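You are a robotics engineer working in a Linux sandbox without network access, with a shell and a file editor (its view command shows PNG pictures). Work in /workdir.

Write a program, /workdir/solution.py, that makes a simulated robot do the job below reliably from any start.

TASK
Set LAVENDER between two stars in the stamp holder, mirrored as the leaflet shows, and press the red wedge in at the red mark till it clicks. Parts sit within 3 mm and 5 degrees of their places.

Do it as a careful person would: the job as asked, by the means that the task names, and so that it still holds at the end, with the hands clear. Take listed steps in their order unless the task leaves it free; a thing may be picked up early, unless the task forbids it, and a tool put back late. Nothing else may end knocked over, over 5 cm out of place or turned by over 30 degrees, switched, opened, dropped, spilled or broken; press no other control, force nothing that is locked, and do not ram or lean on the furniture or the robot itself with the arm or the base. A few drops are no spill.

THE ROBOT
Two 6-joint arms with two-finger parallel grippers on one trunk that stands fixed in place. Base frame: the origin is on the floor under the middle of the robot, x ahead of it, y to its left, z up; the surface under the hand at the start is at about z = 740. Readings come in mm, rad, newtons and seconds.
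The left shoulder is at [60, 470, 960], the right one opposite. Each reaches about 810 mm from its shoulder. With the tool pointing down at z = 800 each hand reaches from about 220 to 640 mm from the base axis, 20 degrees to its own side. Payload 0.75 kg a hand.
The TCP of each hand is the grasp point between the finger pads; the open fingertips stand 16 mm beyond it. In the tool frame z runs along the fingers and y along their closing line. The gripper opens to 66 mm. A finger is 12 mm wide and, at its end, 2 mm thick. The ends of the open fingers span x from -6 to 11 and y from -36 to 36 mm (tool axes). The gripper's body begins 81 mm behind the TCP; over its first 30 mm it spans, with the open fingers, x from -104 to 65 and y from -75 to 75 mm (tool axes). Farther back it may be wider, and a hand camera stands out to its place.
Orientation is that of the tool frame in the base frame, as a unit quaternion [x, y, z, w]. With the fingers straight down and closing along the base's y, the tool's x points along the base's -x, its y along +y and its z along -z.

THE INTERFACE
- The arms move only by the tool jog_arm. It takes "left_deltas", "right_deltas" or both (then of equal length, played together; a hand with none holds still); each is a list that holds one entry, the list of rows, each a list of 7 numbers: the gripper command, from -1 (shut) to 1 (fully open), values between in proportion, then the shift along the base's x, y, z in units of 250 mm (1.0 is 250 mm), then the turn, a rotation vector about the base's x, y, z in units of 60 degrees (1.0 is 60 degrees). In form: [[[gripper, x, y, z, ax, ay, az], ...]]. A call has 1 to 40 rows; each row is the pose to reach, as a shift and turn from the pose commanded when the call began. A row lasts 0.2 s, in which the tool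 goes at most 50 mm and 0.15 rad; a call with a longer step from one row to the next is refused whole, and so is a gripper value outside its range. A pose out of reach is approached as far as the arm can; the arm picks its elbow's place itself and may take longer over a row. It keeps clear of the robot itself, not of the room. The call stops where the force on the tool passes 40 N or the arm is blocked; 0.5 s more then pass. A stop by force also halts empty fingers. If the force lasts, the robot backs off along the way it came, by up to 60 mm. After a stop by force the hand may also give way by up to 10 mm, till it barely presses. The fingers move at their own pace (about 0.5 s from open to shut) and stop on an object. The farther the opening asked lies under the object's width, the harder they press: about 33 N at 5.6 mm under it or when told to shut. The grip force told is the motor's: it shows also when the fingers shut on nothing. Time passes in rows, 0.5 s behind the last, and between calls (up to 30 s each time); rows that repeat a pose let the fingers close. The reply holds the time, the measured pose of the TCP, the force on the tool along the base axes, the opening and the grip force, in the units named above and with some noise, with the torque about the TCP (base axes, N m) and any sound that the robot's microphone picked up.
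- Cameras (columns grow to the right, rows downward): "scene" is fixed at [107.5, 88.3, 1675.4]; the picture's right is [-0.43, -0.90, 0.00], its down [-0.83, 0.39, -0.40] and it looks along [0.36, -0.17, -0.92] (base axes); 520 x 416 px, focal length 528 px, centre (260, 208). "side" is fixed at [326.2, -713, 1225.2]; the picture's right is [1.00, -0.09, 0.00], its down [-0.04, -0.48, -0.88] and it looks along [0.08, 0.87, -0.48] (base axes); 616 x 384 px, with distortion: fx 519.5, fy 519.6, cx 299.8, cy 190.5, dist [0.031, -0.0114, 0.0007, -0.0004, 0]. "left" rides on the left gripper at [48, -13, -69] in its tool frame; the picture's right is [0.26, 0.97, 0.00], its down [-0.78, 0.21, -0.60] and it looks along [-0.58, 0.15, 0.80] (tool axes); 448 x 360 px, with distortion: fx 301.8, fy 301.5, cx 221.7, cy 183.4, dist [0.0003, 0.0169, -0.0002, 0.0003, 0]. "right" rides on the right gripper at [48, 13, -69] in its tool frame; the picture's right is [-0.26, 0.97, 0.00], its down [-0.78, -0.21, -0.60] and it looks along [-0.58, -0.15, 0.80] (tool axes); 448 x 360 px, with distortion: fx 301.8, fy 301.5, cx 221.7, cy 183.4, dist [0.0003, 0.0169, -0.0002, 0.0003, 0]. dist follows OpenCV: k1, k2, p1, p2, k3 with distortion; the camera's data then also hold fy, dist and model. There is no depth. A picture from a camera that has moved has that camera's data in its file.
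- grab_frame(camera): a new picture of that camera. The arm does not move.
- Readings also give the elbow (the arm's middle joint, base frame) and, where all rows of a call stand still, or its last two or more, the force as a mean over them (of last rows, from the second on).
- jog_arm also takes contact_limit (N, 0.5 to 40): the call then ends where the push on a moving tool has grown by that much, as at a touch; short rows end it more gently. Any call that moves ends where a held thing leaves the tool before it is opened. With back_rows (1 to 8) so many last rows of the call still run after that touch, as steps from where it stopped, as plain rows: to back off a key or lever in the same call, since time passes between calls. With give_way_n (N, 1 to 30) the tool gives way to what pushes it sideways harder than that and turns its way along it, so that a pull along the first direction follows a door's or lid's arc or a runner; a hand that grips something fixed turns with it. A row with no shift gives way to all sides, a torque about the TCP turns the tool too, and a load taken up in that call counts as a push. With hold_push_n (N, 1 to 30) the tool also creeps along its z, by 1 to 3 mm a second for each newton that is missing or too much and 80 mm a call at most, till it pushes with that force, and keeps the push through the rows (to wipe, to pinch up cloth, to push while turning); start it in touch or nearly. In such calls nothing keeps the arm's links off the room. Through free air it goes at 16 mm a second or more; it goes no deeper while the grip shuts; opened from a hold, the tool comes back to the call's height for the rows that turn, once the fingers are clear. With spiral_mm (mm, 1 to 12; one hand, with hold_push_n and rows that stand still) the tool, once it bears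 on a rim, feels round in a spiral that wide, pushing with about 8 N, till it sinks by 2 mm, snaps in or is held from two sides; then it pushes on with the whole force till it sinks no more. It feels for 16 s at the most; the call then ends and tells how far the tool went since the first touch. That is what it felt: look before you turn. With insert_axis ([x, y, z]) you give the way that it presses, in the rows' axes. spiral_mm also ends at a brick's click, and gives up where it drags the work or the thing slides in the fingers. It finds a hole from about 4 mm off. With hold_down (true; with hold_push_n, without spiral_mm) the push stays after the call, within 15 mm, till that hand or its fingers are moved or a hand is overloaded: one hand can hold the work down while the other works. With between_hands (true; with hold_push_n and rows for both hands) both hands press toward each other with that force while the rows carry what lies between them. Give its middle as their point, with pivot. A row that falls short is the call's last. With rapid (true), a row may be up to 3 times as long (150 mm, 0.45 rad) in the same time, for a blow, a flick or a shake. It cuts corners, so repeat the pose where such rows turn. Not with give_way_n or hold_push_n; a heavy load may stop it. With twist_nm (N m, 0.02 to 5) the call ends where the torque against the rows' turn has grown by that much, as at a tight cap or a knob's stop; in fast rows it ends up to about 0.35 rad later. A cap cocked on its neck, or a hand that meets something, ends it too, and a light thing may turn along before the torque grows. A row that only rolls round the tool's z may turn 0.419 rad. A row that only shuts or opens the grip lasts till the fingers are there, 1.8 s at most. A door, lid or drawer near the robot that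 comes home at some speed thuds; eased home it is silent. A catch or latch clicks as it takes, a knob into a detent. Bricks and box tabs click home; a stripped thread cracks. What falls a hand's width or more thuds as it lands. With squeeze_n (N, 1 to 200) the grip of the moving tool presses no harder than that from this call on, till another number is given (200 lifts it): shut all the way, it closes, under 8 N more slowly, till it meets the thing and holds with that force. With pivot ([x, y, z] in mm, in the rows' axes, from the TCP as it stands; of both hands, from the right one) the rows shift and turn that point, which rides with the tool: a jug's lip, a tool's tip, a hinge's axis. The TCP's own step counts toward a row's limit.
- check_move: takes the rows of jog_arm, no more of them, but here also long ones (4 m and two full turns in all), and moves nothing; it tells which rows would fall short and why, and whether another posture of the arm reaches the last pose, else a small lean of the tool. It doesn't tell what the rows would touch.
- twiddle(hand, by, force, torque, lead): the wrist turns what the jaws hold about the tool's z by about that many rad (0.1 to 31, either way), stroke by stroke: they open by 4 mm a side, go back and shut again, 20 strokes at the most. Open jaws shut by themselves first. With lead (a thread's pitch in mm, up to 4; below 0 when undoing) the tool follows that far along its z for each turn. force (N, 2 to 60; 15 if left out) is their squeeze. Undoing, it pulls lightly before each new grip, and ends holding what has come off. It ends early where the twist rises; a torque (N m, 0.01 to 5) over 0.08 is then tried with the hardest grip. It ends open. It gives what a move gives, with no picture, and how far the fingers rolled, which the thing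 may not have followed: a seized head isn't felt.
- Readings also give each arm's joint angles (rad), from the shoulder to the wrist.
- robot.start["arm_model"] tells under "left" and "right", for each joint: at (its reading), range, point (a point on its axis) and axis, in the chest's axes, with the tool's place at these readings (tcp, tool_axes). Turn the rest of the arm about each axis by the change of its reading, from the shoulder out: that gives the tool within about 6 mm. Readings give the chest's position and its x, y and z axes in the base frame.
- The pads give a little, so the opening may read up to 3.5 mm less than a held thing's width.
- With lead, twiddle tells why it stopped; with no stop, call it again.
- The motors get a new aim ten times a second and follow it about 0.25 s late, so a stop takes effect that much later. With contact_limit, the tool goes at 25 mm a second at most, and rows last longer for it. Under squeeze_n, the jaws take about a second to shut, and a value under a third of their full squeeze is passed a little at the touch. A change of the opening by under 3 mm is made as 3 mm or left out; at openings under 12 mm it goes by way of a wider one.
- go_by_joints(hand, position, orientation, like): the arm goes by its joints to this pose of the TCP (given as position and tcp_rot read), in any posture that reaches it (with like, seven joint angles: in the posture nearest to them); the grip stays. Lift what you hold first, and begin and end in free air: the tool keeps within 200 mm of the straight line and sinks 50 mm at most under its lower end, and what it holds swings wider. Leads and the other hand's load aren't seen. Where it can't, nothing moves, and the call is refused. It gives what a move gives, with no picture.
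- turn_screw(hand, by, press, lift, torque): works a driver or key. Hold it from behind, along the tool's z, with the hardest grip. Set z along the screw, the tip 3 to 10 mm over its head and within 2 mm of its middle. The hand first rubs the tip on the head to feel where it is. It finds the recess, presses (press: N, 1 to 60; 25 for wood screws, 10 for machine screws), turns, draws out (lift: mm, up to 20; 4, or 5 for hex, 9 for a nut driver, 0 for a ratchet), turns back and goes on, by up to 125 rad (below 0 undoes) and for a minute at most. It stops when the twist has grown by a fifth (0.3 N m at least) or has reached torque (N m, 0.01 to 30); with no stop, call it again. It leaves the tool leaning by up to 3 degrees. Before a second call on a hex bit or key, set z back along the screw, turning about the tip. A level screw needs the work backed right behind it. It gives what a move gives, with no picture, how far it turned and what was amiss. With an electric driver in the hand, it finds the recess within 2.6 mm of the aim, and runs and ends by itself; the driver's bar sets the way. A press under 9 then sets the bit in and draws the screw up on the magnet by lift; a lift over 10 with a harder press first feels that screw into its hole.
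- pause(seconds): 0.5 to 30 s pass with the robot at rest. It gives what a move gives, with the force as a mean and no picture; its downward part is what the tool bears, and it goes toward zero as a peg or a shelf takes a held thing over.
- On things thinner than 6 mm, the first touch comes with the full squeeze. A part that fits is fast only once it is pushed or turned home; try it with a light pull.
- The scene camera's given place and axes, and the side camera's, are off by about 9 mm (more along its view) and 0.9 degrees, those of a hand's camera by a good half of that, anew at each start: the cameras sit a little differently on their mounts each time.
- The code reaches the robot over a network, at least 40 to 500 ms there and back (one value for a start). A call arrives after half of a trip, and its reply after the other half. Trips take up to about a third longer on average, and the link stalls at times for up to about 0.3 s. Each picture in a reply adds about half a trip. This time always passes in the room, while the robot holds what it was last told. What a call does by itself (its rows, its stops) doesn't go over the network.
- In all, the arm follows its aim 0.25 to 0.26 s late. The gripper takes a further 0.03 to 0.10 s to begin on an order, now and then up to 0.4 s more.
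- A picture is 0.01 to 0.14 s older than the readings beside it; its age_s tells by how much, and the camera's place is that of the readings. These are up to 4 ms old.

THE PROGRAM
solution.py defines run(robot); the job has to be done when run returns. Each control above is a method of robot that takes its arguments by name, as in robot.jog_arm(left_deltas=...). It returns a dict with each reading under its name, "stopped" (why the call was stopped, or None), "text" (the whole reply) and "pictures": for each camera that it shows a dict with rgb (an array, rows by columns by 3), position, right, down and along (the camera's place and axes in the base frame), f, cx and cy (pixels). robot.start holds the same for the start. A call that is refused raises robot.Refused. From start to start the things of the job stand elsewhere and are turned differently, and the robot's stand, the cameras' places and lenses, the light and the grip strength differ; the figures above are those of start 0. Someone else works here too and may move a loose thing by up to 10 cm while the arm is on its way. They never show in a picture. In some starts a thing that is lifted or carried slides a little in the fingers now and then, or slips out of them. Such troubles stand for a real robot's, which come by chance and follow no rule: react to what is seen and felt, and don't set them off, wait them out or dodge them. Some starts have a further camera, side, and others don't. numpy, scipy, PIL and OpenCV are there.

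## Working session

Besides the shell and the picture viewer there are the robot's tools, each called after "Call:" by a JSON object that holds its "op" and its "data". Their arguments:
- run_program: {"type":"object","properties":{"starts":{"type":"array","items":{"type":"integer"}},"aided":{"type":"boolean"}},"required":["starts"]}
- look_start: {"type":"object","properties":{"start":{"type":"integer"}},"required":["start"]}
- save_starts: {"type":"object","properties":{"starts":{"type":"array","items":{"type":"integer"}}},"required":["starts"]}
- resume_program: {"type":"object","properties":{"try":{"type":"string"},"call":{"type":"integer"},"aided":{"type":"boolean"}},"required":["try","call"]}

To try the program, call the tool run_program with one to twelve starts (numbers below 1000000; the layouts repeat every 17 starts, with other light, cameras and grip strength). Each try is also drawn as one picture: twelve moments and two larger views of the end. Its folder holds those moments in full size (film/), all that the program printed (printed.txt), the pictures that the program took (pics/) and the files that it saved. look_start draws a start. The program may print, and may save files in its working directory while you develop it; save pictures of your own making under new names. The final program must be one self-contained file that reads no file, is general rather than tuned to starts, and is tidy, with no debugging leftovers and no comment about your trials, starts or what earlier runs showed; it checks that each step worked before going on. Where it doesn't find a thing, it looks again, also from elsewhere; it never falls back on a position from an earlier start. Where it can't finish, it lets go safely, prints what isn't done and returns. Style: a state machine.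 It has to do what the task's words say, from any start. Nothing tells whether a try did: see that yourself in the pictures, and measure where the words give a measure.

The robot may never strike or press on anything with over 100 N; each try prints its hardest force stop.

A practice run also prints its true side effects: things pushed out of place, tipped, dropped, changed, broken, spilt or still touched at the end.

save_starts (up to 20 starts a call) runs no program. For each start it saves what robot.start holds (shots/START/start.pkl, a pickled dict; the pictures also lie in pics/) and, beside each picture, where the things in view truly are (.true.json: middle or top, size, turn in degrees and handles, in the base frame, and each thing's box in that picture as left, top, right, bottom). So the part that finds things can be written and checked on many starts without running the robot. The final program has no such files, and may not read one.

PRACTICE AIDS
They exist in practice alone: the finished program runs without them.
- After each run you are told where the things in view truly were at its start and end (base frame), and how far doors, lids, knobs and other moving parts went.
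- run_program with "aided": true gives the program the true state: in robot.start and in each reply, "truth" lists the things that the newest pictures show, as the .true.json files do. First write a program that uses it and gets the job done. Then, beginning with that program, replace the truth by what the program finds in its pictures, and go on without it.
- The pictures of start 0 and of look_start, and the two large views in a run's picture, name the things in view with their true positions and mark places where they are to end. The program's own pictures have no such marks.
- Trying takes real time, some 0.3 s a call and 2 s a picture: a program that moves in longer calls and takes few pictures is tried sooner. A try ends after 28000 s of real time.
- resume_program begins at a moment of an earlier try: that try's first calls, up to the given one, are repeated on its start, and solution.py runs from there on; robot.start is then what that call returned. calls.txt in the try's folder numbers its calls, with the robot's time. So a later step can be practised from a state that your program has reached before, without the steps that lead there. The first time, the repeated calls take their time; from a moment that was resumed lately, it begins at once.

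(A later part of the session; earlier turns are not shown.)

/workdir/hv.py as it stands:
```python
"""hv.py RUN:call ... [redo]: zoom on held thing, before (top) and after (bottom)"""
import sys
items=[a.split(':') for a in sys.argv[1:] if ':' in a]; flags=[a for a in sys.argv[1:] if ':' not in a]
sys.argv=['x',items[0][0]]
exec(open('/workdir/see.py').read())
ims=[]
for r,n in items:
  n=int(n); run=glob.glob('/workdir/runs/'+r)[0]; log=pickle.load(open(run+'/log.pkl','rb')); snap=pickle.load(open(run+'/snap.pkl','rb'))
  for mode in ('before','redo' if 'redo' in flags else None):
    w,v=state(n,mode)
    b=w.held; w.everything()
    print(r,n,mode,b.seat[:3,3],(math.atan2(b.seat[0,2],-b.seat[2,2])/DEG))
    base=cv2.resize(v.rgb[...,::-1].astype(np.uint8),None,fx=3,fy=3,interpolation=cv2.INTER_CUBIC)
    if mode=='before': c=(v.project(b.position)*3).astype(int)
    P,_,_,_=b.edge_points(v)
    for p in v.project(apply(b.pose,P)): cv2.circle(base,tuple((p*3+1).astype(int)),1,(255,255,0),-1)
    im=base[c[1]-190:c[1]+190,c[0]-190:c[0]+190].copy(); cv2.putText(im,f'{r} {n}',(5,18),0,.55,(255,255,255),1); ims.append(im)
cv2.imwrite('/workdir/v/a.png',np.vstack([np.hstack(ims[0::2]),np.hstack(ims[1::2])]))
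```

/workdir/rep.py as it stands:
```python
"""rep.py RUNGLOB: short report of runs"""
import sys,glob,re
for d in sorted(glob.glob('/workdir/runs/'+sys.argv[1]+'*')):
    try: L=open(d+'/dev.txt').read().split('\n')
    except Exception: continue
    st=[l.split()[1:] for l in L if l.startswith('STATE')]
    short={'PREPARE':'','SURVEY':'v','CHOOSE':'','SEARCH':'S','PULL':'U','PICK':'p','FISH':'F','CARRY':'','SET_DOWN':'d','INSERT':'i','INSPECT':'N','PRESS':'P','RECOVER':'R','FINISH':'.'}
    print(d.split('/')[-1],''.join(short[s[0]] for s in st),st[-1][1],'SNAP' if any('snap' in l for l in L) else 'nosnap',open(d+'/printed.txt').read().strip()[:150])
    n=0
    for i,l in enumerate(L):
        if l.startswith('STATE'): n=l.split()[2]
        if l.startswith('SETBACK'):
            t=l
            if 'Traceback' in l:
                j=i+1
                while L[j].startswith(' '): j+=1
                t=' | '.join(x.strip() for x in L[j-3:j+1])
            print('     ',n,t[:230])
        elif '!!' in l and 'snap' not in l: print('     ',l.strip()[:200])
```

Call:
{"op": "run_program", "data": {"starts": [0,26,2,3,4,6]}}

```text
start 0: the program ran to its end; ended at 887 s after 492 calls; force stops 0; side effects: none; picture: runs/019_start0/film.png
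truly, at the start (base frame, mm): stamp holder middle [530.0, 2.0, 757.0], turned -80.0 degrees; star block middle [438.0, -52.0, 754.0], turned 51.0 degrees; letter r block middle [620.0, -69.0, 754.0], turned 168.0 degrees; letter e block middle [473.0, -149.0, 754.0], turned 131.0 degrees; letter d block middle [305.0, 257.0, 754.0], turned 131.0 degrees; letter n block middle [359.0, -213.0, 754.0], turned 34.0 degrees; letter e block middle [407.0, 17.0, 754.0], turned 56.0 degrees; letter v block middle [349.0, 52.0, 754.0], turned -79.0 degrees; letter a block middle [522.0, 242.0, 754.0], turned 146.0 degrees; letter l block middle [355.0, -149.0, 754.0], turned 16.0 degrees; star block middle [433.0, 274.0, 754.0], turned 109.0 degrees; locking wedge middle [340.0, -51.0, 746.0], turned 31.0 degrees; letter t block middle [450.0, -195.0, 754.0], turned 2.0 degrees; letter p block middle [445.0, 100.0, 754.0], turned -81.0 degrees; letter m block middle [450.0, 195.0, 754.0], turned -173.0 degrees
truly, at the end (base frame, mm): stamp holder middle [525.0, 2.0, 757.0], turned -81.0 degrees; star block middle [535.0, -63.0, 776.0], turned 99.0 degrees; letter r block middle [515.0, 64.0, 776.0], turned -81.0 degrees; letter e block middle [525.0, 1.0, 776.0], turned -81.0 degrees; letter d block middle [520.0, 33.0, 776.0], turned -81.0 degrees; letter n block middle [522.0, 17.0, 776.0], turned -81.0 degrees; letter e block middle [517.0, 48.0, 776.0], turned -81.0 degrees; letter v block middle [527.0, -15.0, 776.0], turned -81.0 degrees; letter a block middle [530.0, -31.0, 776.0], turned -81.0 degrees; letter l block middle [533.0, -46.0, 776.0], turned -81.0 degrees; star block middle [512.0, 80.0, 776.0], turned -81.0 degrees; locking wedge middle [538.0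, -77.0, 779.0], turned -81.0 degrees

start 26: the program ran to its end; ended at 986 s after 545 calls; force stops 0; side effects: none; picture: runs/019_start26/film.png
truly, at the start (base frame, mm): stamp holder middle [541.0, 51.0, 757.0], turned -86.0 degrees; star block middle [520.0, 360.0, 754.0], turned -83.0 degrees; letter r block middle [290.0, -15.0, 754.0], turned -8.0 degrees; letter e block middle [603.0, -198.0, 754.0], turned 61.0 degrees; letter d block middle [476.0, 5.0, 754.0], turned 12.0 degrees; letter n block middle [471.0, 141.0, 754.0], turned 22.0 degrees; letter e block middle [393.0, -62.0, 754.0], turned 44.0 degrees; letter v block middle [374.0, 55.0, 754.0], turned 90.0 degrees; letter a block middle [487.0, 253.0, 754.0], turned -28.0 degrees; letter l block middle [529.0, -152.0, 754.0], turned 14.0 degrees; star block middle [411.0, 290.0, 754.0], turned 5.0 degrees; locking wedge middle [462.0, -100.0, 746.0], turned -121.0 degrees; letter p block middle [445.0, 100.0, 754.0], turned -81.0 degrees; letter m block middle [450.0, 195.0, 754.0], turned -173.0 degrees; letter t block middle [450.0, -195.0, 754.0], turned 2.0 degrees
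truly, at the end (base frame, mm): stamp holder middle [519.0, 54.0, 757.0], turned -85.0 degrees; star block middle [525.0, -11.0, 776.0], turned 95.0 degrees; letter r block middle [513.0, 116.0, 776.0], turned -85.0 degrees; letter e block middle [519.0, 53.0, 776.0], turned -85.0 degrees; letter d block middle [516.0, 84.0, 776.0], turned -85.0 degrees; letter n block middle [518.0, 68.0, 776.0], turned -85.0 degrees; letter e block middle [515.0, 100.0, 776.0], turned -85.0 degrees; letter v block middle [520.0, 37.0, 776.0], turned -85.0 degrees; letter a block middle [522.0, 21.0, 776.0], turned -85.0 degrees; letter l block middle [523.0, 5.0, 776.0], turned -85.0 degrees; star block middle [512.0, 132.0, 776.0], turned -85.0 degrees; locking wedge middle [526.0, -27.0, 779.0], turned -85.0 degrees

start 2: the program ran to its end; ended at 1190 s after 584 calls; force stops 0; side effects: none; picture: runs/019_start2/film.png
truly, at the start (base frame, mm): stamp holder middle [509.0, 70.0, 757.0], turned -93.0 degrees; star block middle [575.0, -86.0, 754.0], turned -164.0 degrees; letter r block middle [484.0, -69.0, 754.0], turned 93.0 degrees; letter e block middle [452.0, -112.0, 754.0], turned -31.0 degrees; letter d block middle [617.0, 137.0, 754.0], turned -88.0 degrees; letter n block middle [377.0, 107.0, 754.0], turned -53.0 degrees; letter e block middle [533.0, -235.0, 754.0], turned 142.0 degrees; letter v block middle [489.0, 269.0, 754.0], turned -72.0 degrees; letter a block middle [358.0, 205.0, 754.0], turned 53.0 degrees; letter l block middle [599.0, -177.0, 754.0], turned -3.0 degrees; star block middle [360.0, 264.0, 754.0], turned -78.0 degrees; locking wedge middle [332.0, -14.0, 746.0], turned -178.0 degrees; letter p block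 middle [445.0, 100.0, 754.0], turned -81.0 degrees; letter m block middle [450.0, 195.0, 754.0], turned -173.0 degrees; letter t block middle [450.0, -195.0, 754.0], turned 2.0 degrees
truly, at the end (base frame, mm): stamp holder middle [503.0, 70.0, 757.0], turned -93.0 degrees; star block middle [499.0, 5.0, 776.0], turned -93.0 degrees; letter r block middle [507.0, 133.0, 776.0], turned -93.0 degrees; letter e block middle [506.0, 117.0, 776.0], turned -93.0 degrees; letter d block middle [505.0, 101.0, 776.0], turned -93.0 degrees; letter n block middle [504.0, 85.0, 776.0], turned 87.0 degrees; letter e block middle [503.0, 69.0, 776.0], turned -93.0 degrees; letter v block middle [502.0, 53.0, 776.0], turned -93.0 degrees; letter a block middle [501.0, 37.0, 776.0], turned -93.0 degrees; letter l block middle [500.0, 21.0, 776.0], turned -93.0 degrees; star block middle [508.0, 149.0, 776.0], turned 87.0 degrees; locking wedge middle [499.0, -10.0, 779.0], turned -94.0 degrees

start 3: the program ran to its end; ended at 900 s after 470 calls; force stops 0; side effects: none; picture: runs/019_start3/film.png
truly, at the start (base frame, mm): stamp holder middle [533.0, 24.0, 757.0], turned -85.0 degrees; star block middle [440.0, -154.0, 754.0], turned 104.0 degrees; letter r block middle [678.0, -175.0, 754.0], turned -135.0 degrees; letter e block middle [356.0, -32.0, 754.0], turned -36.0 degrees; letter d block middle [412.0, 151.0, 754.0], turned -21.0 degrees; letter n block middle [391.0, 45.0, 754.0], turned 53.0 degrees; letter e block middle [514.0, 170.0, 754.0], turned 42.0 degrees; letter v block middle [338.0, 195.0, 754.0], turned 41.0 degrees; letter a block middle [600.0, -27.0, 754.0], turned -98.0 degrees; letter l block middle [604.0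, -283.0, 754.0], turned -127.0 degrees; star block middle [494.0, 238.0, 754.0], turned 170.0 degrees; locking wedge middle [436.0, -9.0, 746.0], turned 84.0 degrees; letter p block middle [445.0, 100.0, 754.0], turned -81.0 degrees; letter m block middle [450.0, 195.0, 754.0], turned -173.0 degrees; letter t block middle [450.0, -195.0, 754.0], turned 2.0 degrees; stamp leaflet middle [749.0, 77.0, 873.0], turned -86.0 degrees
truly, at the end (base frame, mm): stamp holder middle [525.0, 25.0, 757.0], turned -87.0 degrees; star block middle [529.0, -41.0, 776.0], turned -87.0 degrees; letter r block middle [522.0, 87.0, 776.0], turned -87.0 degrees; letter e block middle [525.0, 23.0, 776.0], turned -87.0 degrees; letter d block middle [523.0, 55.0, 776.0], turned -87.0 degrees; letter n block middle [524.0, 39.0, 776.0], turned 93.0 degrees; letter e block middle [522.0, 71.0, 776.0], turned -87.0 degrees; letter v block middle [526.0, 7.0, 776.0], turned -87.0 degrees; letter a block middle [527.0, -9.0, 776.0], turned -87.0 degrees; letter l block middle [528.0, -25.0, 776.0], turned -87.0 degrees; star block middle [521.0, 103.0, 776.0], turned -87.0 degrees; locking wedge middle [530.0, -56.0, 779.0], turned -86.0 degrees

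start 4: the program ran to its end; ended at 951 s after 563 calls; force stops 0; side effects: none; picture: runs/019_start4/film.png
truly, at the start (base frame, mm): stamp holder middle [524.0, 100.0, 757.0], turned -89.0 degrees; star block middle [531.0, 242.0, 754.0], turned 23.0 degrees; letter r block middle [619.0, 131.0, 754.0], turned 150.0 degrees; letter e block middle [389.0, -176.0, 754.0], turned -119.0 degrees; letter d block middle [616.0, 56.0, 754.0], turned 6.0 degrees; letter n block middle [363.0, -25.0, 754.0], turned -44.0 degrees; letter e block middle [542.0, -122.0, 754.0], turned -118.0 degrees; letter v block middle [374.0, 125.0, 754.0], turned 165.0 degrees; letter a block middle [510.0, -40.0, 754.0], turned -50.0 degrees; letter l block middle [497.0, -85.0, 754.0], turned 12.0 degrees; star block middle [451.0, 384.0, 754.0], turned -12.0 degrees; locking wedge middle [374.0, 31.0, 746.0], turned 148.0 degrees; letter p block middle [445.0, 150.0, 754.0], turned -81.0 degrees; letter m block middle [450.0, 245.0, 754.0], turned -173.0 degrees; letter t block middle [450.0, -145.0, 754.0], turned 2.0 degrees; stamp leaflet middle [764.0, 19.0, 873.0], turned -93.0 degrees
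truly, at the end (base frame, mm): stamp holder middle [516.0, 101.0, 757.0], turned -88.0 degrees; star block middle [518.0, 36.0, 776.0], turned 92.0 degrees; letter r block middle [514.0, 164.0, 776.0], turned -88.0 degrees; letter e block middle [516.0, 100.0, 776.0], turned -88.0 degrees; letter d block middle [515.0, 132.0, 776.0], turned -88.0 degrees; letter n block middle [516.0, 116.0, 776.0], turned 92.0 degrees; letter e block middle [514.0, 148.0, 776.0], turned -88.0 degrees; letter v block middle [516.0, 84.0, 776.0], turned -88.0 degrees; letter a block middle [517.0, 68.0, 776.0], turned -88.0 degrees; letter l block middle [517.0, 52.0, 776.0], turned -88.0 degrees; star block middle [514.0, 180.0, 776.0], turned -88.0 degrees; locking wedge middle [518.0, 20.0, 779.0], turned -89.0 degrees

start 6: the program ran to its end; ended at 1134 s after 615 calls; force stops 0; side effects: none; picture: runs/019_start6/film.png
truly, at the start (base frame, mm): stamp holder middle [521.0, 127.0, 757.0], turned -87.0 degrees; star block middle [438.0, 235.0, 754.0], turned 102.0 degrees; letter r block middle [584.0, 19.0, 754.0], turned 6.0 degrees; letter e block middle [602.0, 63.0, 754.0], turned 120.0 degrees; letter d block middle [438.0, 377.0, 754.0], turned 132.0 degrees; letter n block middle [398.0, 104.0, 754.0], turned 75.0 degrees; letter e block middle [581.0, 233.0, 754.0], turned 91.0 degrees; letter v block middle [367.0, 144.0, 754.0], turned 137.0 degrees; letter a block middle [349.0, 309.0, 754.0], turned 74.0 degrees; letter l block middle [598.0, -38.0, 754.0], turned -16.0 degrees; star block middle [587.0, 323.0, 754.0], turned -168.0 degrees; locking wedge middle [456.0, 30.0, 746.0], turned 118.0 degrees; letter p block middle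 [445.0, 200.0, 754.0], turned -81.0 degrees; letter m block middle [450.0, 295.0, 754.0], turned -173.0 degrees; letter t block middle [450.0, -95.0, 754.0], turned 2.0 degrees
truly, at the end (base frame, mm): stamp holder middle [518.0, 129.0, 757.0], turned -85.0 degrees; star block middle [512.0, 207.0, 776.0], turned -85.0 degrees; letter r block middle [306.0, 74.0, 754.0], turned -89.0 degrees; letter e block middle [602.0, 63.0, 754.0], turned 120.0 degrees; letter d block middle [438.0, 377.0, 754.0], turned 132.0 degrees; letter n block middle [398.0, 104.0, 754.0], turned 75.0 degrees; letter e block middle [345.0, 4.0, 754.0], turned 1.0 degrees; letter v block middle [367.0, 144.0, 754.0], turned 137.0 degrees; letter a block middle [349.0, 309.0, 754.0], turned 74.0 degrees; letter l block middle [598.0, -38.0, 754.0], turned -16.0 degrees; star block middle [305.0, 90.0, 754.0], turned -89.0 degrees; locking wedge middle [456.0, 30.0, 746.0], turned 118.0 degrees
Not done: 1 of 10 blocks are set and the wedge hasn't clicked; the holder or the next part can't be found or reached.
```

```bash
cd /workdir && python rep.py 019; grep -vE "^  look|^   held|^   row" runs/019_start6/dev.txt | cut -c1-260 | head -90
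```

```text
019_start0 vpipdpipipipdpipipipdpipipiNpdpiNP. 490 SNAP 
019_start2 vpipdpipdpipdpipipipipipdpipiNpdpidpidpiPRNP. 582 SNAP 
      539 SETBACK the wedge didn't click
019_start26 vUNpipipdpipipipdpipipRNpipdpipiNpdpiNP. 543 SNAP 
      331 SETBACK the fingers didn't get hold
019_start3 vpipdpipipipipipiSNSNpipipiNpiNP. 468 SNAP 
019_start4 vpipdpipdpipdpipipdpipipdpipdpipiNpdpiNP. 561 SNAP 
019_start6 vpiSNSNpdpipiRNdNFdNpiSNSNFSNFSNFSNFSNFS. 613 nosnap Not done: 1 of 10 blocks are set and the wedge hasn't clicked; the holder or the next part can't be found or reached.
      195 SETBACK a thing didn't go into the slot
STATE PREPARE 1
  scan 6 n 0 -> 15
STATE SURVEY 7
STATE CHOOSE 34
MAP H(528,121) L(603,-44,0.28) T(454,-101,0.60) ?(589,13,unposed,0.00) E(609,57,0.30) W(461,25,lying,0.81) N(403,100,0.18) E(590,226,0.49) V(372,141,0.10) P(451,196,0.16) *(595,317,0.48) *(444,232,0.48) M(457,292,0.15) A(355,306,0.11) D(445,374,0.30)
MOVE * [595. 317. 753.] left 0 cost 0.4 to [524. 196. 775.]
STATE PICK 67
   pick miss [-1.17  0.62 -1.13]
STATE CARRY 78
STATE INSERT 78
    bottom [-70.1   5.3  30.4] turn [ 9.2 -0.3 -0.3] F [0.9, -0.6, 1.8]
    bottom [-70.5   3.7   6.2] turn [ 8.9  0.1 -0.3] F [0.6, -0.3, 1.4]
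   in 11.5 bottom [-70.3  -1.3 -11.1] turn [-0.1 -0.1 -0. ] F [-7.6, 4.2, 0.7]
   slid bottom [-79.1  -0.8 -11.3] turn [ 0.2  0.1 -0.3] F [7.6, -5.1, -1.6]
   eased bottom [-79.1  -0.8 -11.5] turn [-0.1  0.3  0.2] F [-8.9, 4.5, 3.1]
   holder moved [-1.74  0.47  0.    0.    0.    0.24]
STATE CHOOSE 92
MAP H(526,122) L(603,-45,0.28) T(453,-101,0.60) ?(589,13,unposed,0.00) E(608,57,0.30) W(461,24,lying,0.81) N(403,100,0.18) E(589,227,0.49) V(372,140,0.10) P(451,196,0.19) *(444,231,0.48) M(457,291,0.15) A(356,306,0.11) D(446,373,0.30)
STATE SEARCH 92
  scan 93 n 14 -> 14
STATE INSPECT 101
   inspected 1 views 2 strays []
STATE CHOOSE 107
MAP H(526,122) L(602,-45,0.24) T(453,-101,0.60) R(590,13,0.24) E(608,57,0.24) W(461,24,lying,0.81) N(403,100,0.18) E(588,227,0.52) V(372,141,0.11) P(451,196,0.19) *(444,231,0.48) M(457,291,0.15) A(356,306,0.11) D(446,373,0.30)
STATE SEARCH 110
  scan 111 n 14 -> 14
STATE INSPECT 127
   inspected 1 views 2 strays []
STATE CHOOSE 136
MAP H(526,122) L(602,-45,0.22) T(453,-101,0.61) R(590,13,0.24) E(607,57,0.21) W(461,24,lying,0.39) N(403,100,0.18) ?(589,227,unposed,0.00) V(372,141,0.11) P(451,196,0.25) *(444,231,0.73) M(457,291,0.28) A(356,306,0.11) D(446,373,0.50)
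MOVE R [590.  13. 753.] left 36 cost 14.3 to [350.   0. 753.]
STATE PICK 136
   pick miss [-2.18 -0.   -2.12]
STATE CARRY 149
STATE SET_DOWN 149
   set down miss [-0.43  0.02 -1.    0.11  0.06  0.07]
STATE CHOOSE 158
MAP H(526,121) L(602,-45,0.22) T(453,-101,0.61) E(607,57,0.21) W(461,24,lying,0.39) N(403,100,0.18) ?(589,227,unposed,0.00) V(372,141,0.11) P(451,196,0.25) *(444,231,0.73) M(457,291,0.28) A(356,306,0.11) D(446,373,0.50) R(349,-0,0.22)
MOVE R [349.  -0. 753.] left 0 cost 0.4 to [522. 180. 775.]
STATE PICK 158
   pick miss [0.95 0.3  0.02]
STATE CARRY 169
STATE INSERT 169
    bottom [-56.4   3.2  30.6] turn [8.4 1.7 0.6] F [0.5, -1.5, 1.9]
    bottom [-54.7   3.1   5. ] turn [ 9.1 -1.7  0.1] F [0.2, -0.9, 1.9]
   in 11.5 bottom [-55.1  -1.  -12. ] turn [-0.1 -0.   0.1] F [-7.1, 5.0, 0.7]
   slid bottom [-63.   -0.7 -11.8] turn [ 0.1 -0.1 -0.2] F [7.9, -6.3, -2.9]
   eased bottom [-62.9  -0.6 -12.1] turn [-0.1  0.1  0.4] F [-6.5, 4.0, 1.1]
   holder moved [-0.69  1.2   0.    0.    0.    0.32]
STATE CHOOSE 183
MAP H(525,124) L(602,-45,0.22) T(453,-101,0.61) E(607,57,0.21) W(461,25,lying,0.39) N(403,100,0.18) E(588,227,0.56) V(372,141,0.11) P(451,196,0.25) *(444,231,0.73) M(457,291,0.28) A(356,306,0.11) D(446,374,0.50)
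MOVE E [588. 227. 753.] left 0 cost 1.5 to [523. 167. 775.]
STATE PICK 183
   pick miss [0.48 0.27 0.54]
STATE CARRY 195
STATE INSERT 195
    bottom [-40.5   3.   27.9] turn [ 9.  -0.1  0.8] F [1.8, -0.4, 1.2]
    bottom [-40.4   3.5   4.7] turn [8.7 0.2 0.2] F [-1.5, 1.3, 1.3]
   again bottom [-37.9   3.4   5.8] turn [9.2 0.2 0.2] F [-0.2, 1.0, -3.5]
   in 11.5 bottom [-35.7   3.3   0.5] turn [ 0.9 -0.8  0.2] F [-9.2, 4.3, 11.6]
SETBACK a thing didn't go into the slot
STATE RECOVER 205
  scan 207 n 12 -> 12
STATE INSPECT 208
   inspected 0 views 5 strays [array([-2., -6., 27.]), array([-68.,   3.,  27.]), array([34.,  7., 27.]), array([-50.,  -7.,  27.]), array([-80.,   3.,  27.])]
STATE CARRY 225
STATE SET_DOWN 225
   set down miss [ 0.75 -0.04 -0.22  0.   -0.13  0.19]
STATE INSPECT 235
   inspected 0 views 2 strays [array([-72.,  -0.,  27.]), array([-70.,   1.,  27.])]
STATE FISH 241
   grab left [-70.67   1.1   19.  ] [ 0.  0. -1.] [-0.05  1.    0.  ]
STATE CARRY 253
STATE SET_DOWN 253
   set down miss [ 1.12 -0.99  2.55 -0.28  0.09  0.33]
STATE INSPECT 262
   inspected 0 views 2 strays []
STATE CHOOSE 268
MAP H(525,123) L(602,-44,0.22) T(454,-101,0.61) E(608,57,0.21) W(461,25,lying,0.91) N(403,100,0.13) V(373,141,0.07) P(451,196,0.20) *(444,231,0.73) M(457,291,0.28) A(356,306,0.11) D(446,373,0.50) E(349,0,0.27) ?(312,79,unposed,0.00)
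MOVE * [444. 231. 753.] left 0 cost 0.4 to [520. 198. 775.]
STATE PICK 274
   pick miss [-0.16 -0.2   0.24]
STATE CARRY 286
STATE INSERT 286
    bottom [-72.5   3.   30.6] turn [ 9.4 -0.5  0.7] F [0.7, -0.9, 2.5]
    bottom [-71.6   4.4   7. ] turn [9.1 0.1 0. ] F [-3.2, 3.5, 1.1]
   in 11.5 bottom [-71.7  -0.9 -11.8] turn [-0.2  0.1  0. ] F [-7.2, 3.5, 2.1]
   slid bottom [-78.9  -0.7 -11.5] turn [-0.1 -0.  -0.3] F [7.7, -5.9, -3.2]
   eased bottom [-78.7  -0.8 -11.7] turn [-0.2  0.1  0.2] F [-7.2, 4.1, 1.1]
   holder moved [-0.53  0.26  0.    0.    0.    0.11]
```

```bash
cd /workdir && awk '/STATE CHOOSE 183/,/STATE CARRY 225/' runs/019_start6/dev.txt | cut -c1-200; python see.py 019_start6 194 198 201 210 213 216
```

```text
STATE CHOOSE 183
MAP H(525,124) L(602,-45,0.22) T(453,-101,0.61) E(607,57,0.21) W(461,25,lying,0.39) N(403,100,0.18) E(588,227,0.56) V(372,141,0.11) P(451,196,0.25) *(444,231,0.73) M(457,291,0.28) A(356,306,0.11) D(44
MOVE E [588. 227. 753.] left 0 cost 1.5 to [523. 167. 775.]
STATE PICK 183
  look 186 left corr [-0.1 -0.8  0.2] [ 0.1 -0.1 -0.2] sup H0.7 E1.0 n 13
  look 189 left corr [-0.1 -0.4 -0.1] [ 0.  0. -0.] sup H0.5 E0.9 n 13
   pick miss [0.48 0.27 0.54]
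   held 1 first [0.78 0.92] best [0.78 0.92 0.27]
  look 194 left corr [0.1 0.  0.1] [ 0. -0.  0.] sup H0.7 n 12
STATE CARRY 195
STATE INSERT 195
   held 28 first [0.73 0.86] best [0.73 0.86 0.42]
  look 198 left corr [-0.5  1.2  1. ] [0.1 0.3 0.3] sup H0.9 L1.0 E1.0 n 12
    bottom [-40.5   3.   27.9] turn [ 9.  -0.1  0.8] F [1.8, -0.4, 1.2]
   held 28 first [0.71 0.87] best [0.71 0.87 0.2 ]
  look 201 left corr [ 0.4  0.  -0.1] [-0.   0.  -0.1] sup H0.9 L1.0 n 12
    bottom [-40.4   3.5   4.7] turn [8.7 0.2 0.2] F [-1.5, 1.3, 1.3]
   again bottom [-37.9   3.4   5.8] turn [9.2 0.2 0.2] F [-0.2, 1.0, -3.5]
   in 11.5 bottom [-35.7   3.3   0.5] turn [ 0.9 -0.8  0.2] F [-9.2, 4.3, 11.6]
SETBACK a thing didn't go into the slot
STATE RECOVER 205
  scan 207 n 12 -> 12
STATE INSPECT 208
   held 1 first [0.76 0.91] best [0.76 0.91 0.22]
  look 210 left corr [ 0.1 -0.8 -0.5] [ 0.  -0.2 -0.1] sup H1.0 E1.0 N1.0 V1.0 P1.0 n 12
   held 28 first [0.46 0.87] best [0.46 0.87 0.17]
  look 213 left corr [-0.1  0.2  0.2] [ 0.   0.2 -0. ] sup H1.0 n 12
   held 1 first [0.78 0.87] best [0.78 0.87 0.21]
  look 216 left corr [ 0.4  0.9 -0.5] [-0.2 -0.  -0. ] sup H0.9 L1.0 E1.0 W1.0 N0.6 n 12
   held 1 first [0.81 0.91] best [0.81 0.91 0.28]
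  look 220 left corr [-0.4 -1.7  0.4] [-0.  -0.2  0. ] sup H1.0 P1.0 *0.8 A1.0 n 12
   held 1 first [0.88 0.91] best [0.88 0.91 0.62]
  look 224 left corr [ 1.6  0.8 -0.1] [ 0.4  0.3 -0.1] sup H1.0 E1.0 N0.9 V1.0 M0.8 n 12
   inspected 0 views 5 strays [array([-2., -6., 27.]), array([-68.,   3.,  27.]), array([34.,  7., 27.]), array([-50.,  -7.,  27.]), array([-80.,   3.,  27.])]
STATE CARRY 225
```

View /workdir/v/a.png

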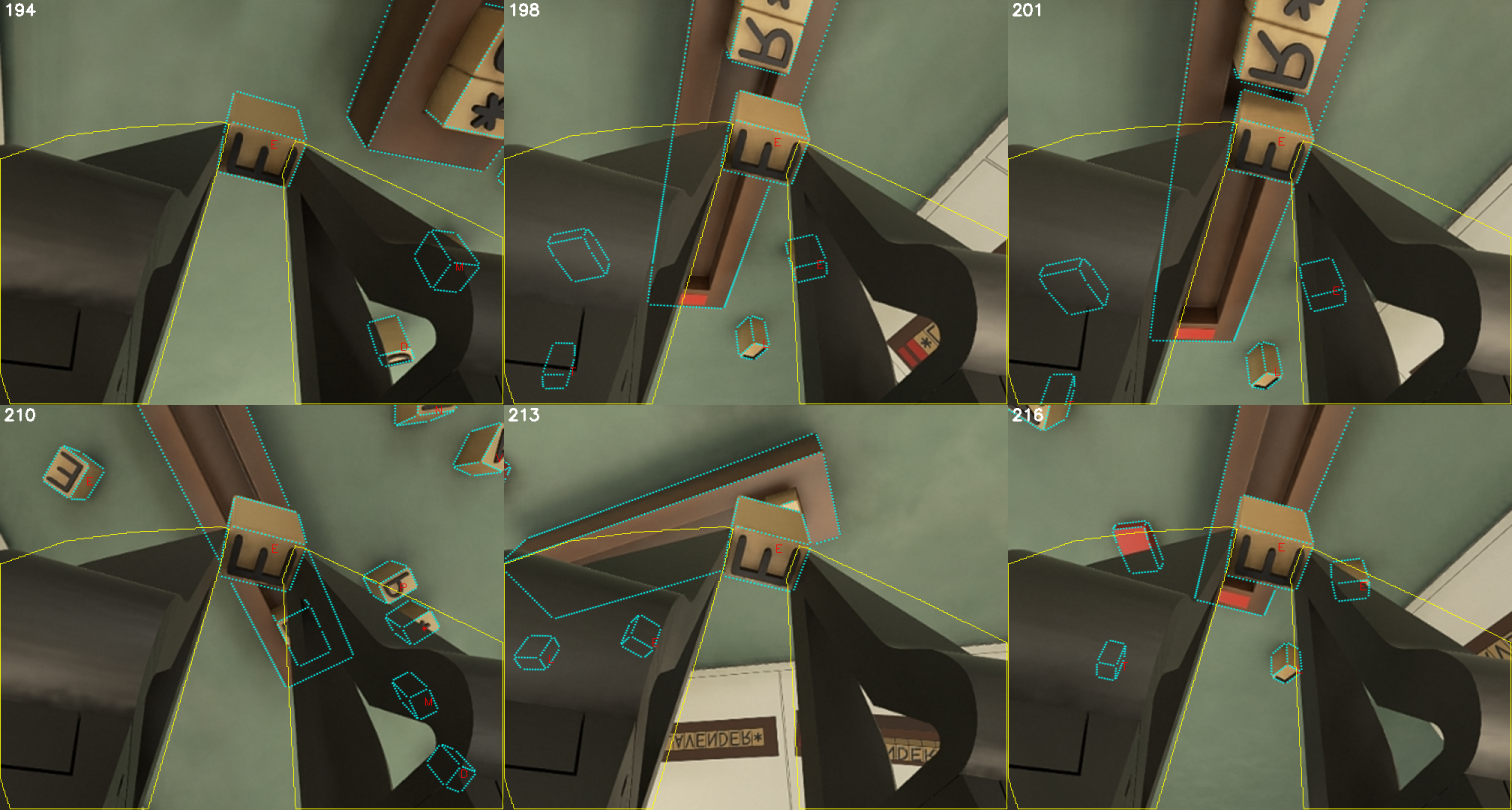

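```bash
cd /workdir && awk '/STATE INSPECT/{c++} c>=1' runs/019_start2/dev.txt | grep -v "^   row" | cut -c1-190 | head -95; awk '/STATE PICK 331/,/STATE INSERT/' runs/019_start26/dev.txt | grep -v "^   row" | cut -c1-220; grep -B2 "PICK 331" runs/019_start26/dev.txt
```

```text
STATE INSPECT 439
  look 444 left corr [-0.2  0.2  0.6] [-0.   0.3 -0. ] sup H1.0 n 5
   inspected 10 views 1 strays []
STATE CHOOSE 445
MAP H(499,90) M(444,214,0.31) P(440,119,0.21) W(327,3,lying,1.01) T(447,-177,0.66)
MOVE None [327.   3. 746.] right 52 cost 11.3 to [496.   7. 779.]
STATE PICK 445
  look 450 right corr [ 1.3 -1.1  0.5] [-0.1 -0.1  0.1] sup W1.0 n 5
  look 453 right corr [-0.2 -0.5 -0.3] [ 0.1 -0.2 -0.1] sup W1.0 n 5
   pick miss [-0.42 -1.47 -1.67]
   held 28 first [0.02 0.02] best [0.77 0.77 1.5 ]
  look 458 right corr [-0.1  0.1  0. ] [-0.  0.  0.] sup  n 4
STATE CARRY 459
STATE SET_DOWN 459
   held 28 first [0.72 0.72] best [0.72 0.72 0.43]
  look 462 right corr [-1.1  1.1  0. ] [-0.   0.2  0. ] sup  n 4
   set down miss [-0.55  2.61  6.94  0.81  0.5   0.13]
  look 468 right corr [0.8 0.1 0.6] [ 0.  -0.1 -0. ] sup W1.0 n 5
STATE CHOOSE 469
MAP H(500,90) M(445,214,0.31) P(441,119,0.21) T(448,-177,0.66) W(345,83,1.01)
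MOVE None [345.  83. 757.] right 30 cost 3.2 to [496.   7. 779.]
STATE PICK 469
  look 471 right corr [-0.2 -0.  -0.5] [ 0.   0.1 -0. ] sup W1.0 n 5
  look 474 right corr [-0.1 -0.   0.4] [-0.1 -0.1 -0. ] sup W1.0 n 5
   pick miss [ 0.47 -0.65  0.74]
   held 1 first [1. 1.] best [1.   1.   0.23]
  look 479 right corr [-0.1  0.4  0. ] [0.  0.  0.1] sup  n 4
STATE CARRY 480
STATE INSERT 480
   held 28 first [0.68 0.68] best [0.81 0.81 2.01]
  look 482 right corr [ 0.2  0.4 -1.4] [ 0.   0.  -0.1] sup H1.0 n 4
    bottom [96.   4.1 31.6] turn [  8.9 -12.   -1.2] F [0.9, 1.1, 2.5]
STATE CARRY 483
STATE SET_DOWN 483
   held 28 first [0.45 0.45] best [1.   1.   2.13]
  look 485 right corr [-0.3 -0.4  0.8] [0.1 0.  0.1] sup P1.0 n 4
   set down miss [ 1.47  1.45 -1.01  0.44 -0.15  0.23]
  look 491 right corr [ 0.1 -0.  -0.3] [ 0.  0. -0.] sup W1.0 n 5
STATE CHOOSE 492
MAP H(500,90) M(445,214,0.31) P(441,119,0.21) T(448,-177,0.66) W(352,81,1.01)
MOVE None [352.  81. 757.] right 30 cost 3.2 to [496.   7. 779.]
STATE PICK 492
  look 494 right corr [0.4 0.3 0. ] [ 0. -0.  0.] sup P1.0 W1.0 n 5
  look 497 right corr [0.  0.  0.4] [-0.1 -0.   0. ] sup W1.0 n 5
   pick miss [ 0.51 -0.08  0.17]
   held 1 first [1. 1.] best [1.   1.   0.11]
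  look 502 right corr [-0.1  0.   0. ] [0. 0. 0.] sup P1.0 n 4
STATE CARRY 503
STATE INSERT 503
   held 28 first [0.63 0.63] best [0.78 0.78 2.66]
  look 505 right corr [ 0.1  0.1 -0.8] [ 0.  -0.  -0.1] sup H1.0 n 4
    bottom [95.5  4.1 32.2] turn [  8.9 -15.7  -1.4] F [0.3, 0.6, 1.6]
STATE CARRY 506
STATE SET_DOWN 506
   held 28 first [0.4 0.4] best [1.   1.   2.72]
  look 508 right corr [-0.6 -0.4  0.6] [0.  0.  0.1] sup  n 4
   set down miss [ 1.03 -0.44 -0.19  0.   -0.04 -0.16]
  look 514 right corr [ 0.2 -0.1 -0.5] [-0. -0. -0.] sup W1.0 n 5
STATE CHOOSE 515
MAP H(500,89) M(445,214,0.31) P(441,119,0.21) T(448,-177,0.66) W(351,79,1.01)
MOVE None [351.  79. 757.] right 30 cost 3.2 to [496.   7. 779.]
STATE PICK 515
  look 517 right corr [0.2 0.5 0.2] [ 0.1 -0.1  0. ] sup P1.0 W1.0 n 5
  look 520 right corr [-0.3 -0.1  0.6] [-0.1 -0.1  0. ] sup W1.0 n 5
   pick miss [1.37 0.59 0.87]
   held 1 first [0.98 0.98] best [0.98 0.98 0.36]
  look 526 right corr [-0.1 -0.  -0. ] [0.  0.1 0. ] sup P1.0 n 4
STATE CARRY 527
STATE INSERT 527
   held 28 first [0.68 0.68] best [0.9 0.9 3.2]
  look 529 right corr [ 0.3  0.1 -1.1] [-0.   0.1 -0.1] sup H1.0 n 4
    bottom [99.3  5.2 26.2] turn [  8.5 -20.1  -1.5] F [0.9, 1.2, 1.4]
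   held 28 first [0.43 0.43] best [1.   1.   3.17]
  look 532 right corr [ 0.3 -0.5  0.7] [0.1 0.1 0.1] sup H1.0 P1.0 n 4
    bottom [77.   3.3  9.5] turn [ 9.1 20.   1.6] F [1.1, 0.7, 1.7]
   again bottom [81.4  2.4  3. ] turn [ 8.9 -0.2  0.1] F [-5.0, -4.4, 0.0]
   in 11.5 bottom [ 80.3  -0.5 -12. ] turn [-0.2 -0.1 -0.3] F [-7.0, -6.2, 1.0]
  look 538 right corr [-0.2 -0.  -0.4] [-0. -0.  0.] sup H1.0 n 4
   holder moved [-0.67 -0.72  0.    0.    0.   -0.21]
STATE CHOOSE 539
STATE PRESS 539
  look 544 left corr [-0.1  0.3 -1.2] [ 0.1 -0.2 -0. ] sup H1.0 P0.9 n 4
  look 548 left corr [-0.1 -0.1  0.2] [-0. -0. -0.] sup H1.0 n 4
   touch left 552 [0.1  0.41 0.13] [2.1, -1.0, 6.4]
   press 8 [-2.28 -0.28 -0.3 ] [-6.1, 7.4, 8.3] 0
   press 15 [-3.83 -0.62 -1.43] [1.5, -0.1, 14.4] 0
   press 21 [-4.45 -0.35 -1.34] [5.8, -4.3, 21.6] 0
   press 27 [-6.16 -0.15 -1.86] [-0.5, 3.5, 27.5] 0
   press 33 [-6.52 -0.59 -2.06] [6.1, -4.5, 35.9] 0
SETBACK the wedge didn't click
STATE RECOVER 559
  scan 563 n 4 -> 4
STATE INSPECT 564
  look 567 left corr [-0.   0.   1.4] [-0.1  0.2  0. ] sup H1.0 P1.0 n 4
   inspected 11 views 1 strays []
STATE PICK 331
  look 333 left corr [-0.1 -0.1  0.3] [ 0.   0.3 -0. ] sup H1.0 M0.8 A0.9 n 8
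  look 336 left corr [ 0.1  0.2 -0.1] [ 0.1 -0.  -0. ] sup H0.6 M0.8 A1.0 n 8
   pick miss [ 0.49  1.18 -0.99]
   width 23.9 22.0
SETBACK the fingers didn't get hold
STATE RECOVER 339
  scan 342 n 8 -> 8
STATE INSPECT 343
  look 346 left corr [-0.7 -0.4  0.7] [-0.3 -0.1 -0.1] sup H1.0 W1.0 n 8
  look 350 left corr [ 0.6 -0.3 -1.4] [ 0.3 -0.1 -0.1] sup H0.9 P0.7 M0.8 ?0.8 *0.6 n 8
   inspected 7 views 2 strays []
STATE CHOOSE 351
  look 354 left corr [-0.7  0.9  0.6] [-0.3  0.1  0.1] sup H1.0 M1.0 A1.0 *1.0 n 8
MAP H(508,47) T(437,-204,0.43) L(517,-161,0.84) W(449,-108,lying,0.66) P(432,93,0.32) M(436,188,0.29) A(474,245,0.06) *(506,354,0.52)
MOVE A [474. 245. 753.] left 22 cost 6.8 to [512.  10. 775.]
STATE PICK 355
  look 358 left corr [ 0.6 -0.4  0. ] [0.2 0.  0. ] sup H0.6 M0.8 A1.0 n 8
  look 361 left corr [ 0.1 -0.3 -0.1] [ 0.1 -0.   0. ] sup H1.0 M0.7 A1.0 n 8
   pick miss [-0.31  0.4   0.1 ]
   held 1 first [1.   0.85] best [1.   0.85 0.75]
  look 366 left corr [0.  0.1 0.3] [ 0.  0. -0.] sup H1.0 M0.7 n 7
STATE CARRY 367
STATE INSERT 367
MAP H(508,46) T(437,-204,0.43) L(517,-161,0.84) W(449,-108,lying,0.66) P(432,93,0.32) M(436,188,0.32) A(474,247,0.12) *(506,354,0.52)
MOVE A [474. 247. 753.] left 22 cost 8.7 to [512.   9. 775.]
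STATE PICK 331
```

```bash
cd /workdir && python hv.py 019_start2:458 019_start2:462 019_start2:482 019_start2:529; cp v/a.png v/b.png; python see.py 019_start2 538 548 567 453; 
```

```text
019_start2 458 before [-4.27  0.   23.  ] 52.0
019_start2 458 None [-6.45 -0.12 18.44] 49.5990640184938
019_start2 462 before [-6.45 -0.12 18.44] 49.5990640184938
019_start2 462 None [-7.82 -0.   18.15] 50.15285050467852
019_start2 482 before [-2.79 -0.01 22.71] 29.365829973616993
019_start2 482 None [-4.83  0.1  19.97] 41.66996210590719
019_start2 529 before [-2.38 -0.03 23.46] 28.844213421431185
019_start2 529 None [-7.28 -0.18 23.31] 48.96653664556475
```

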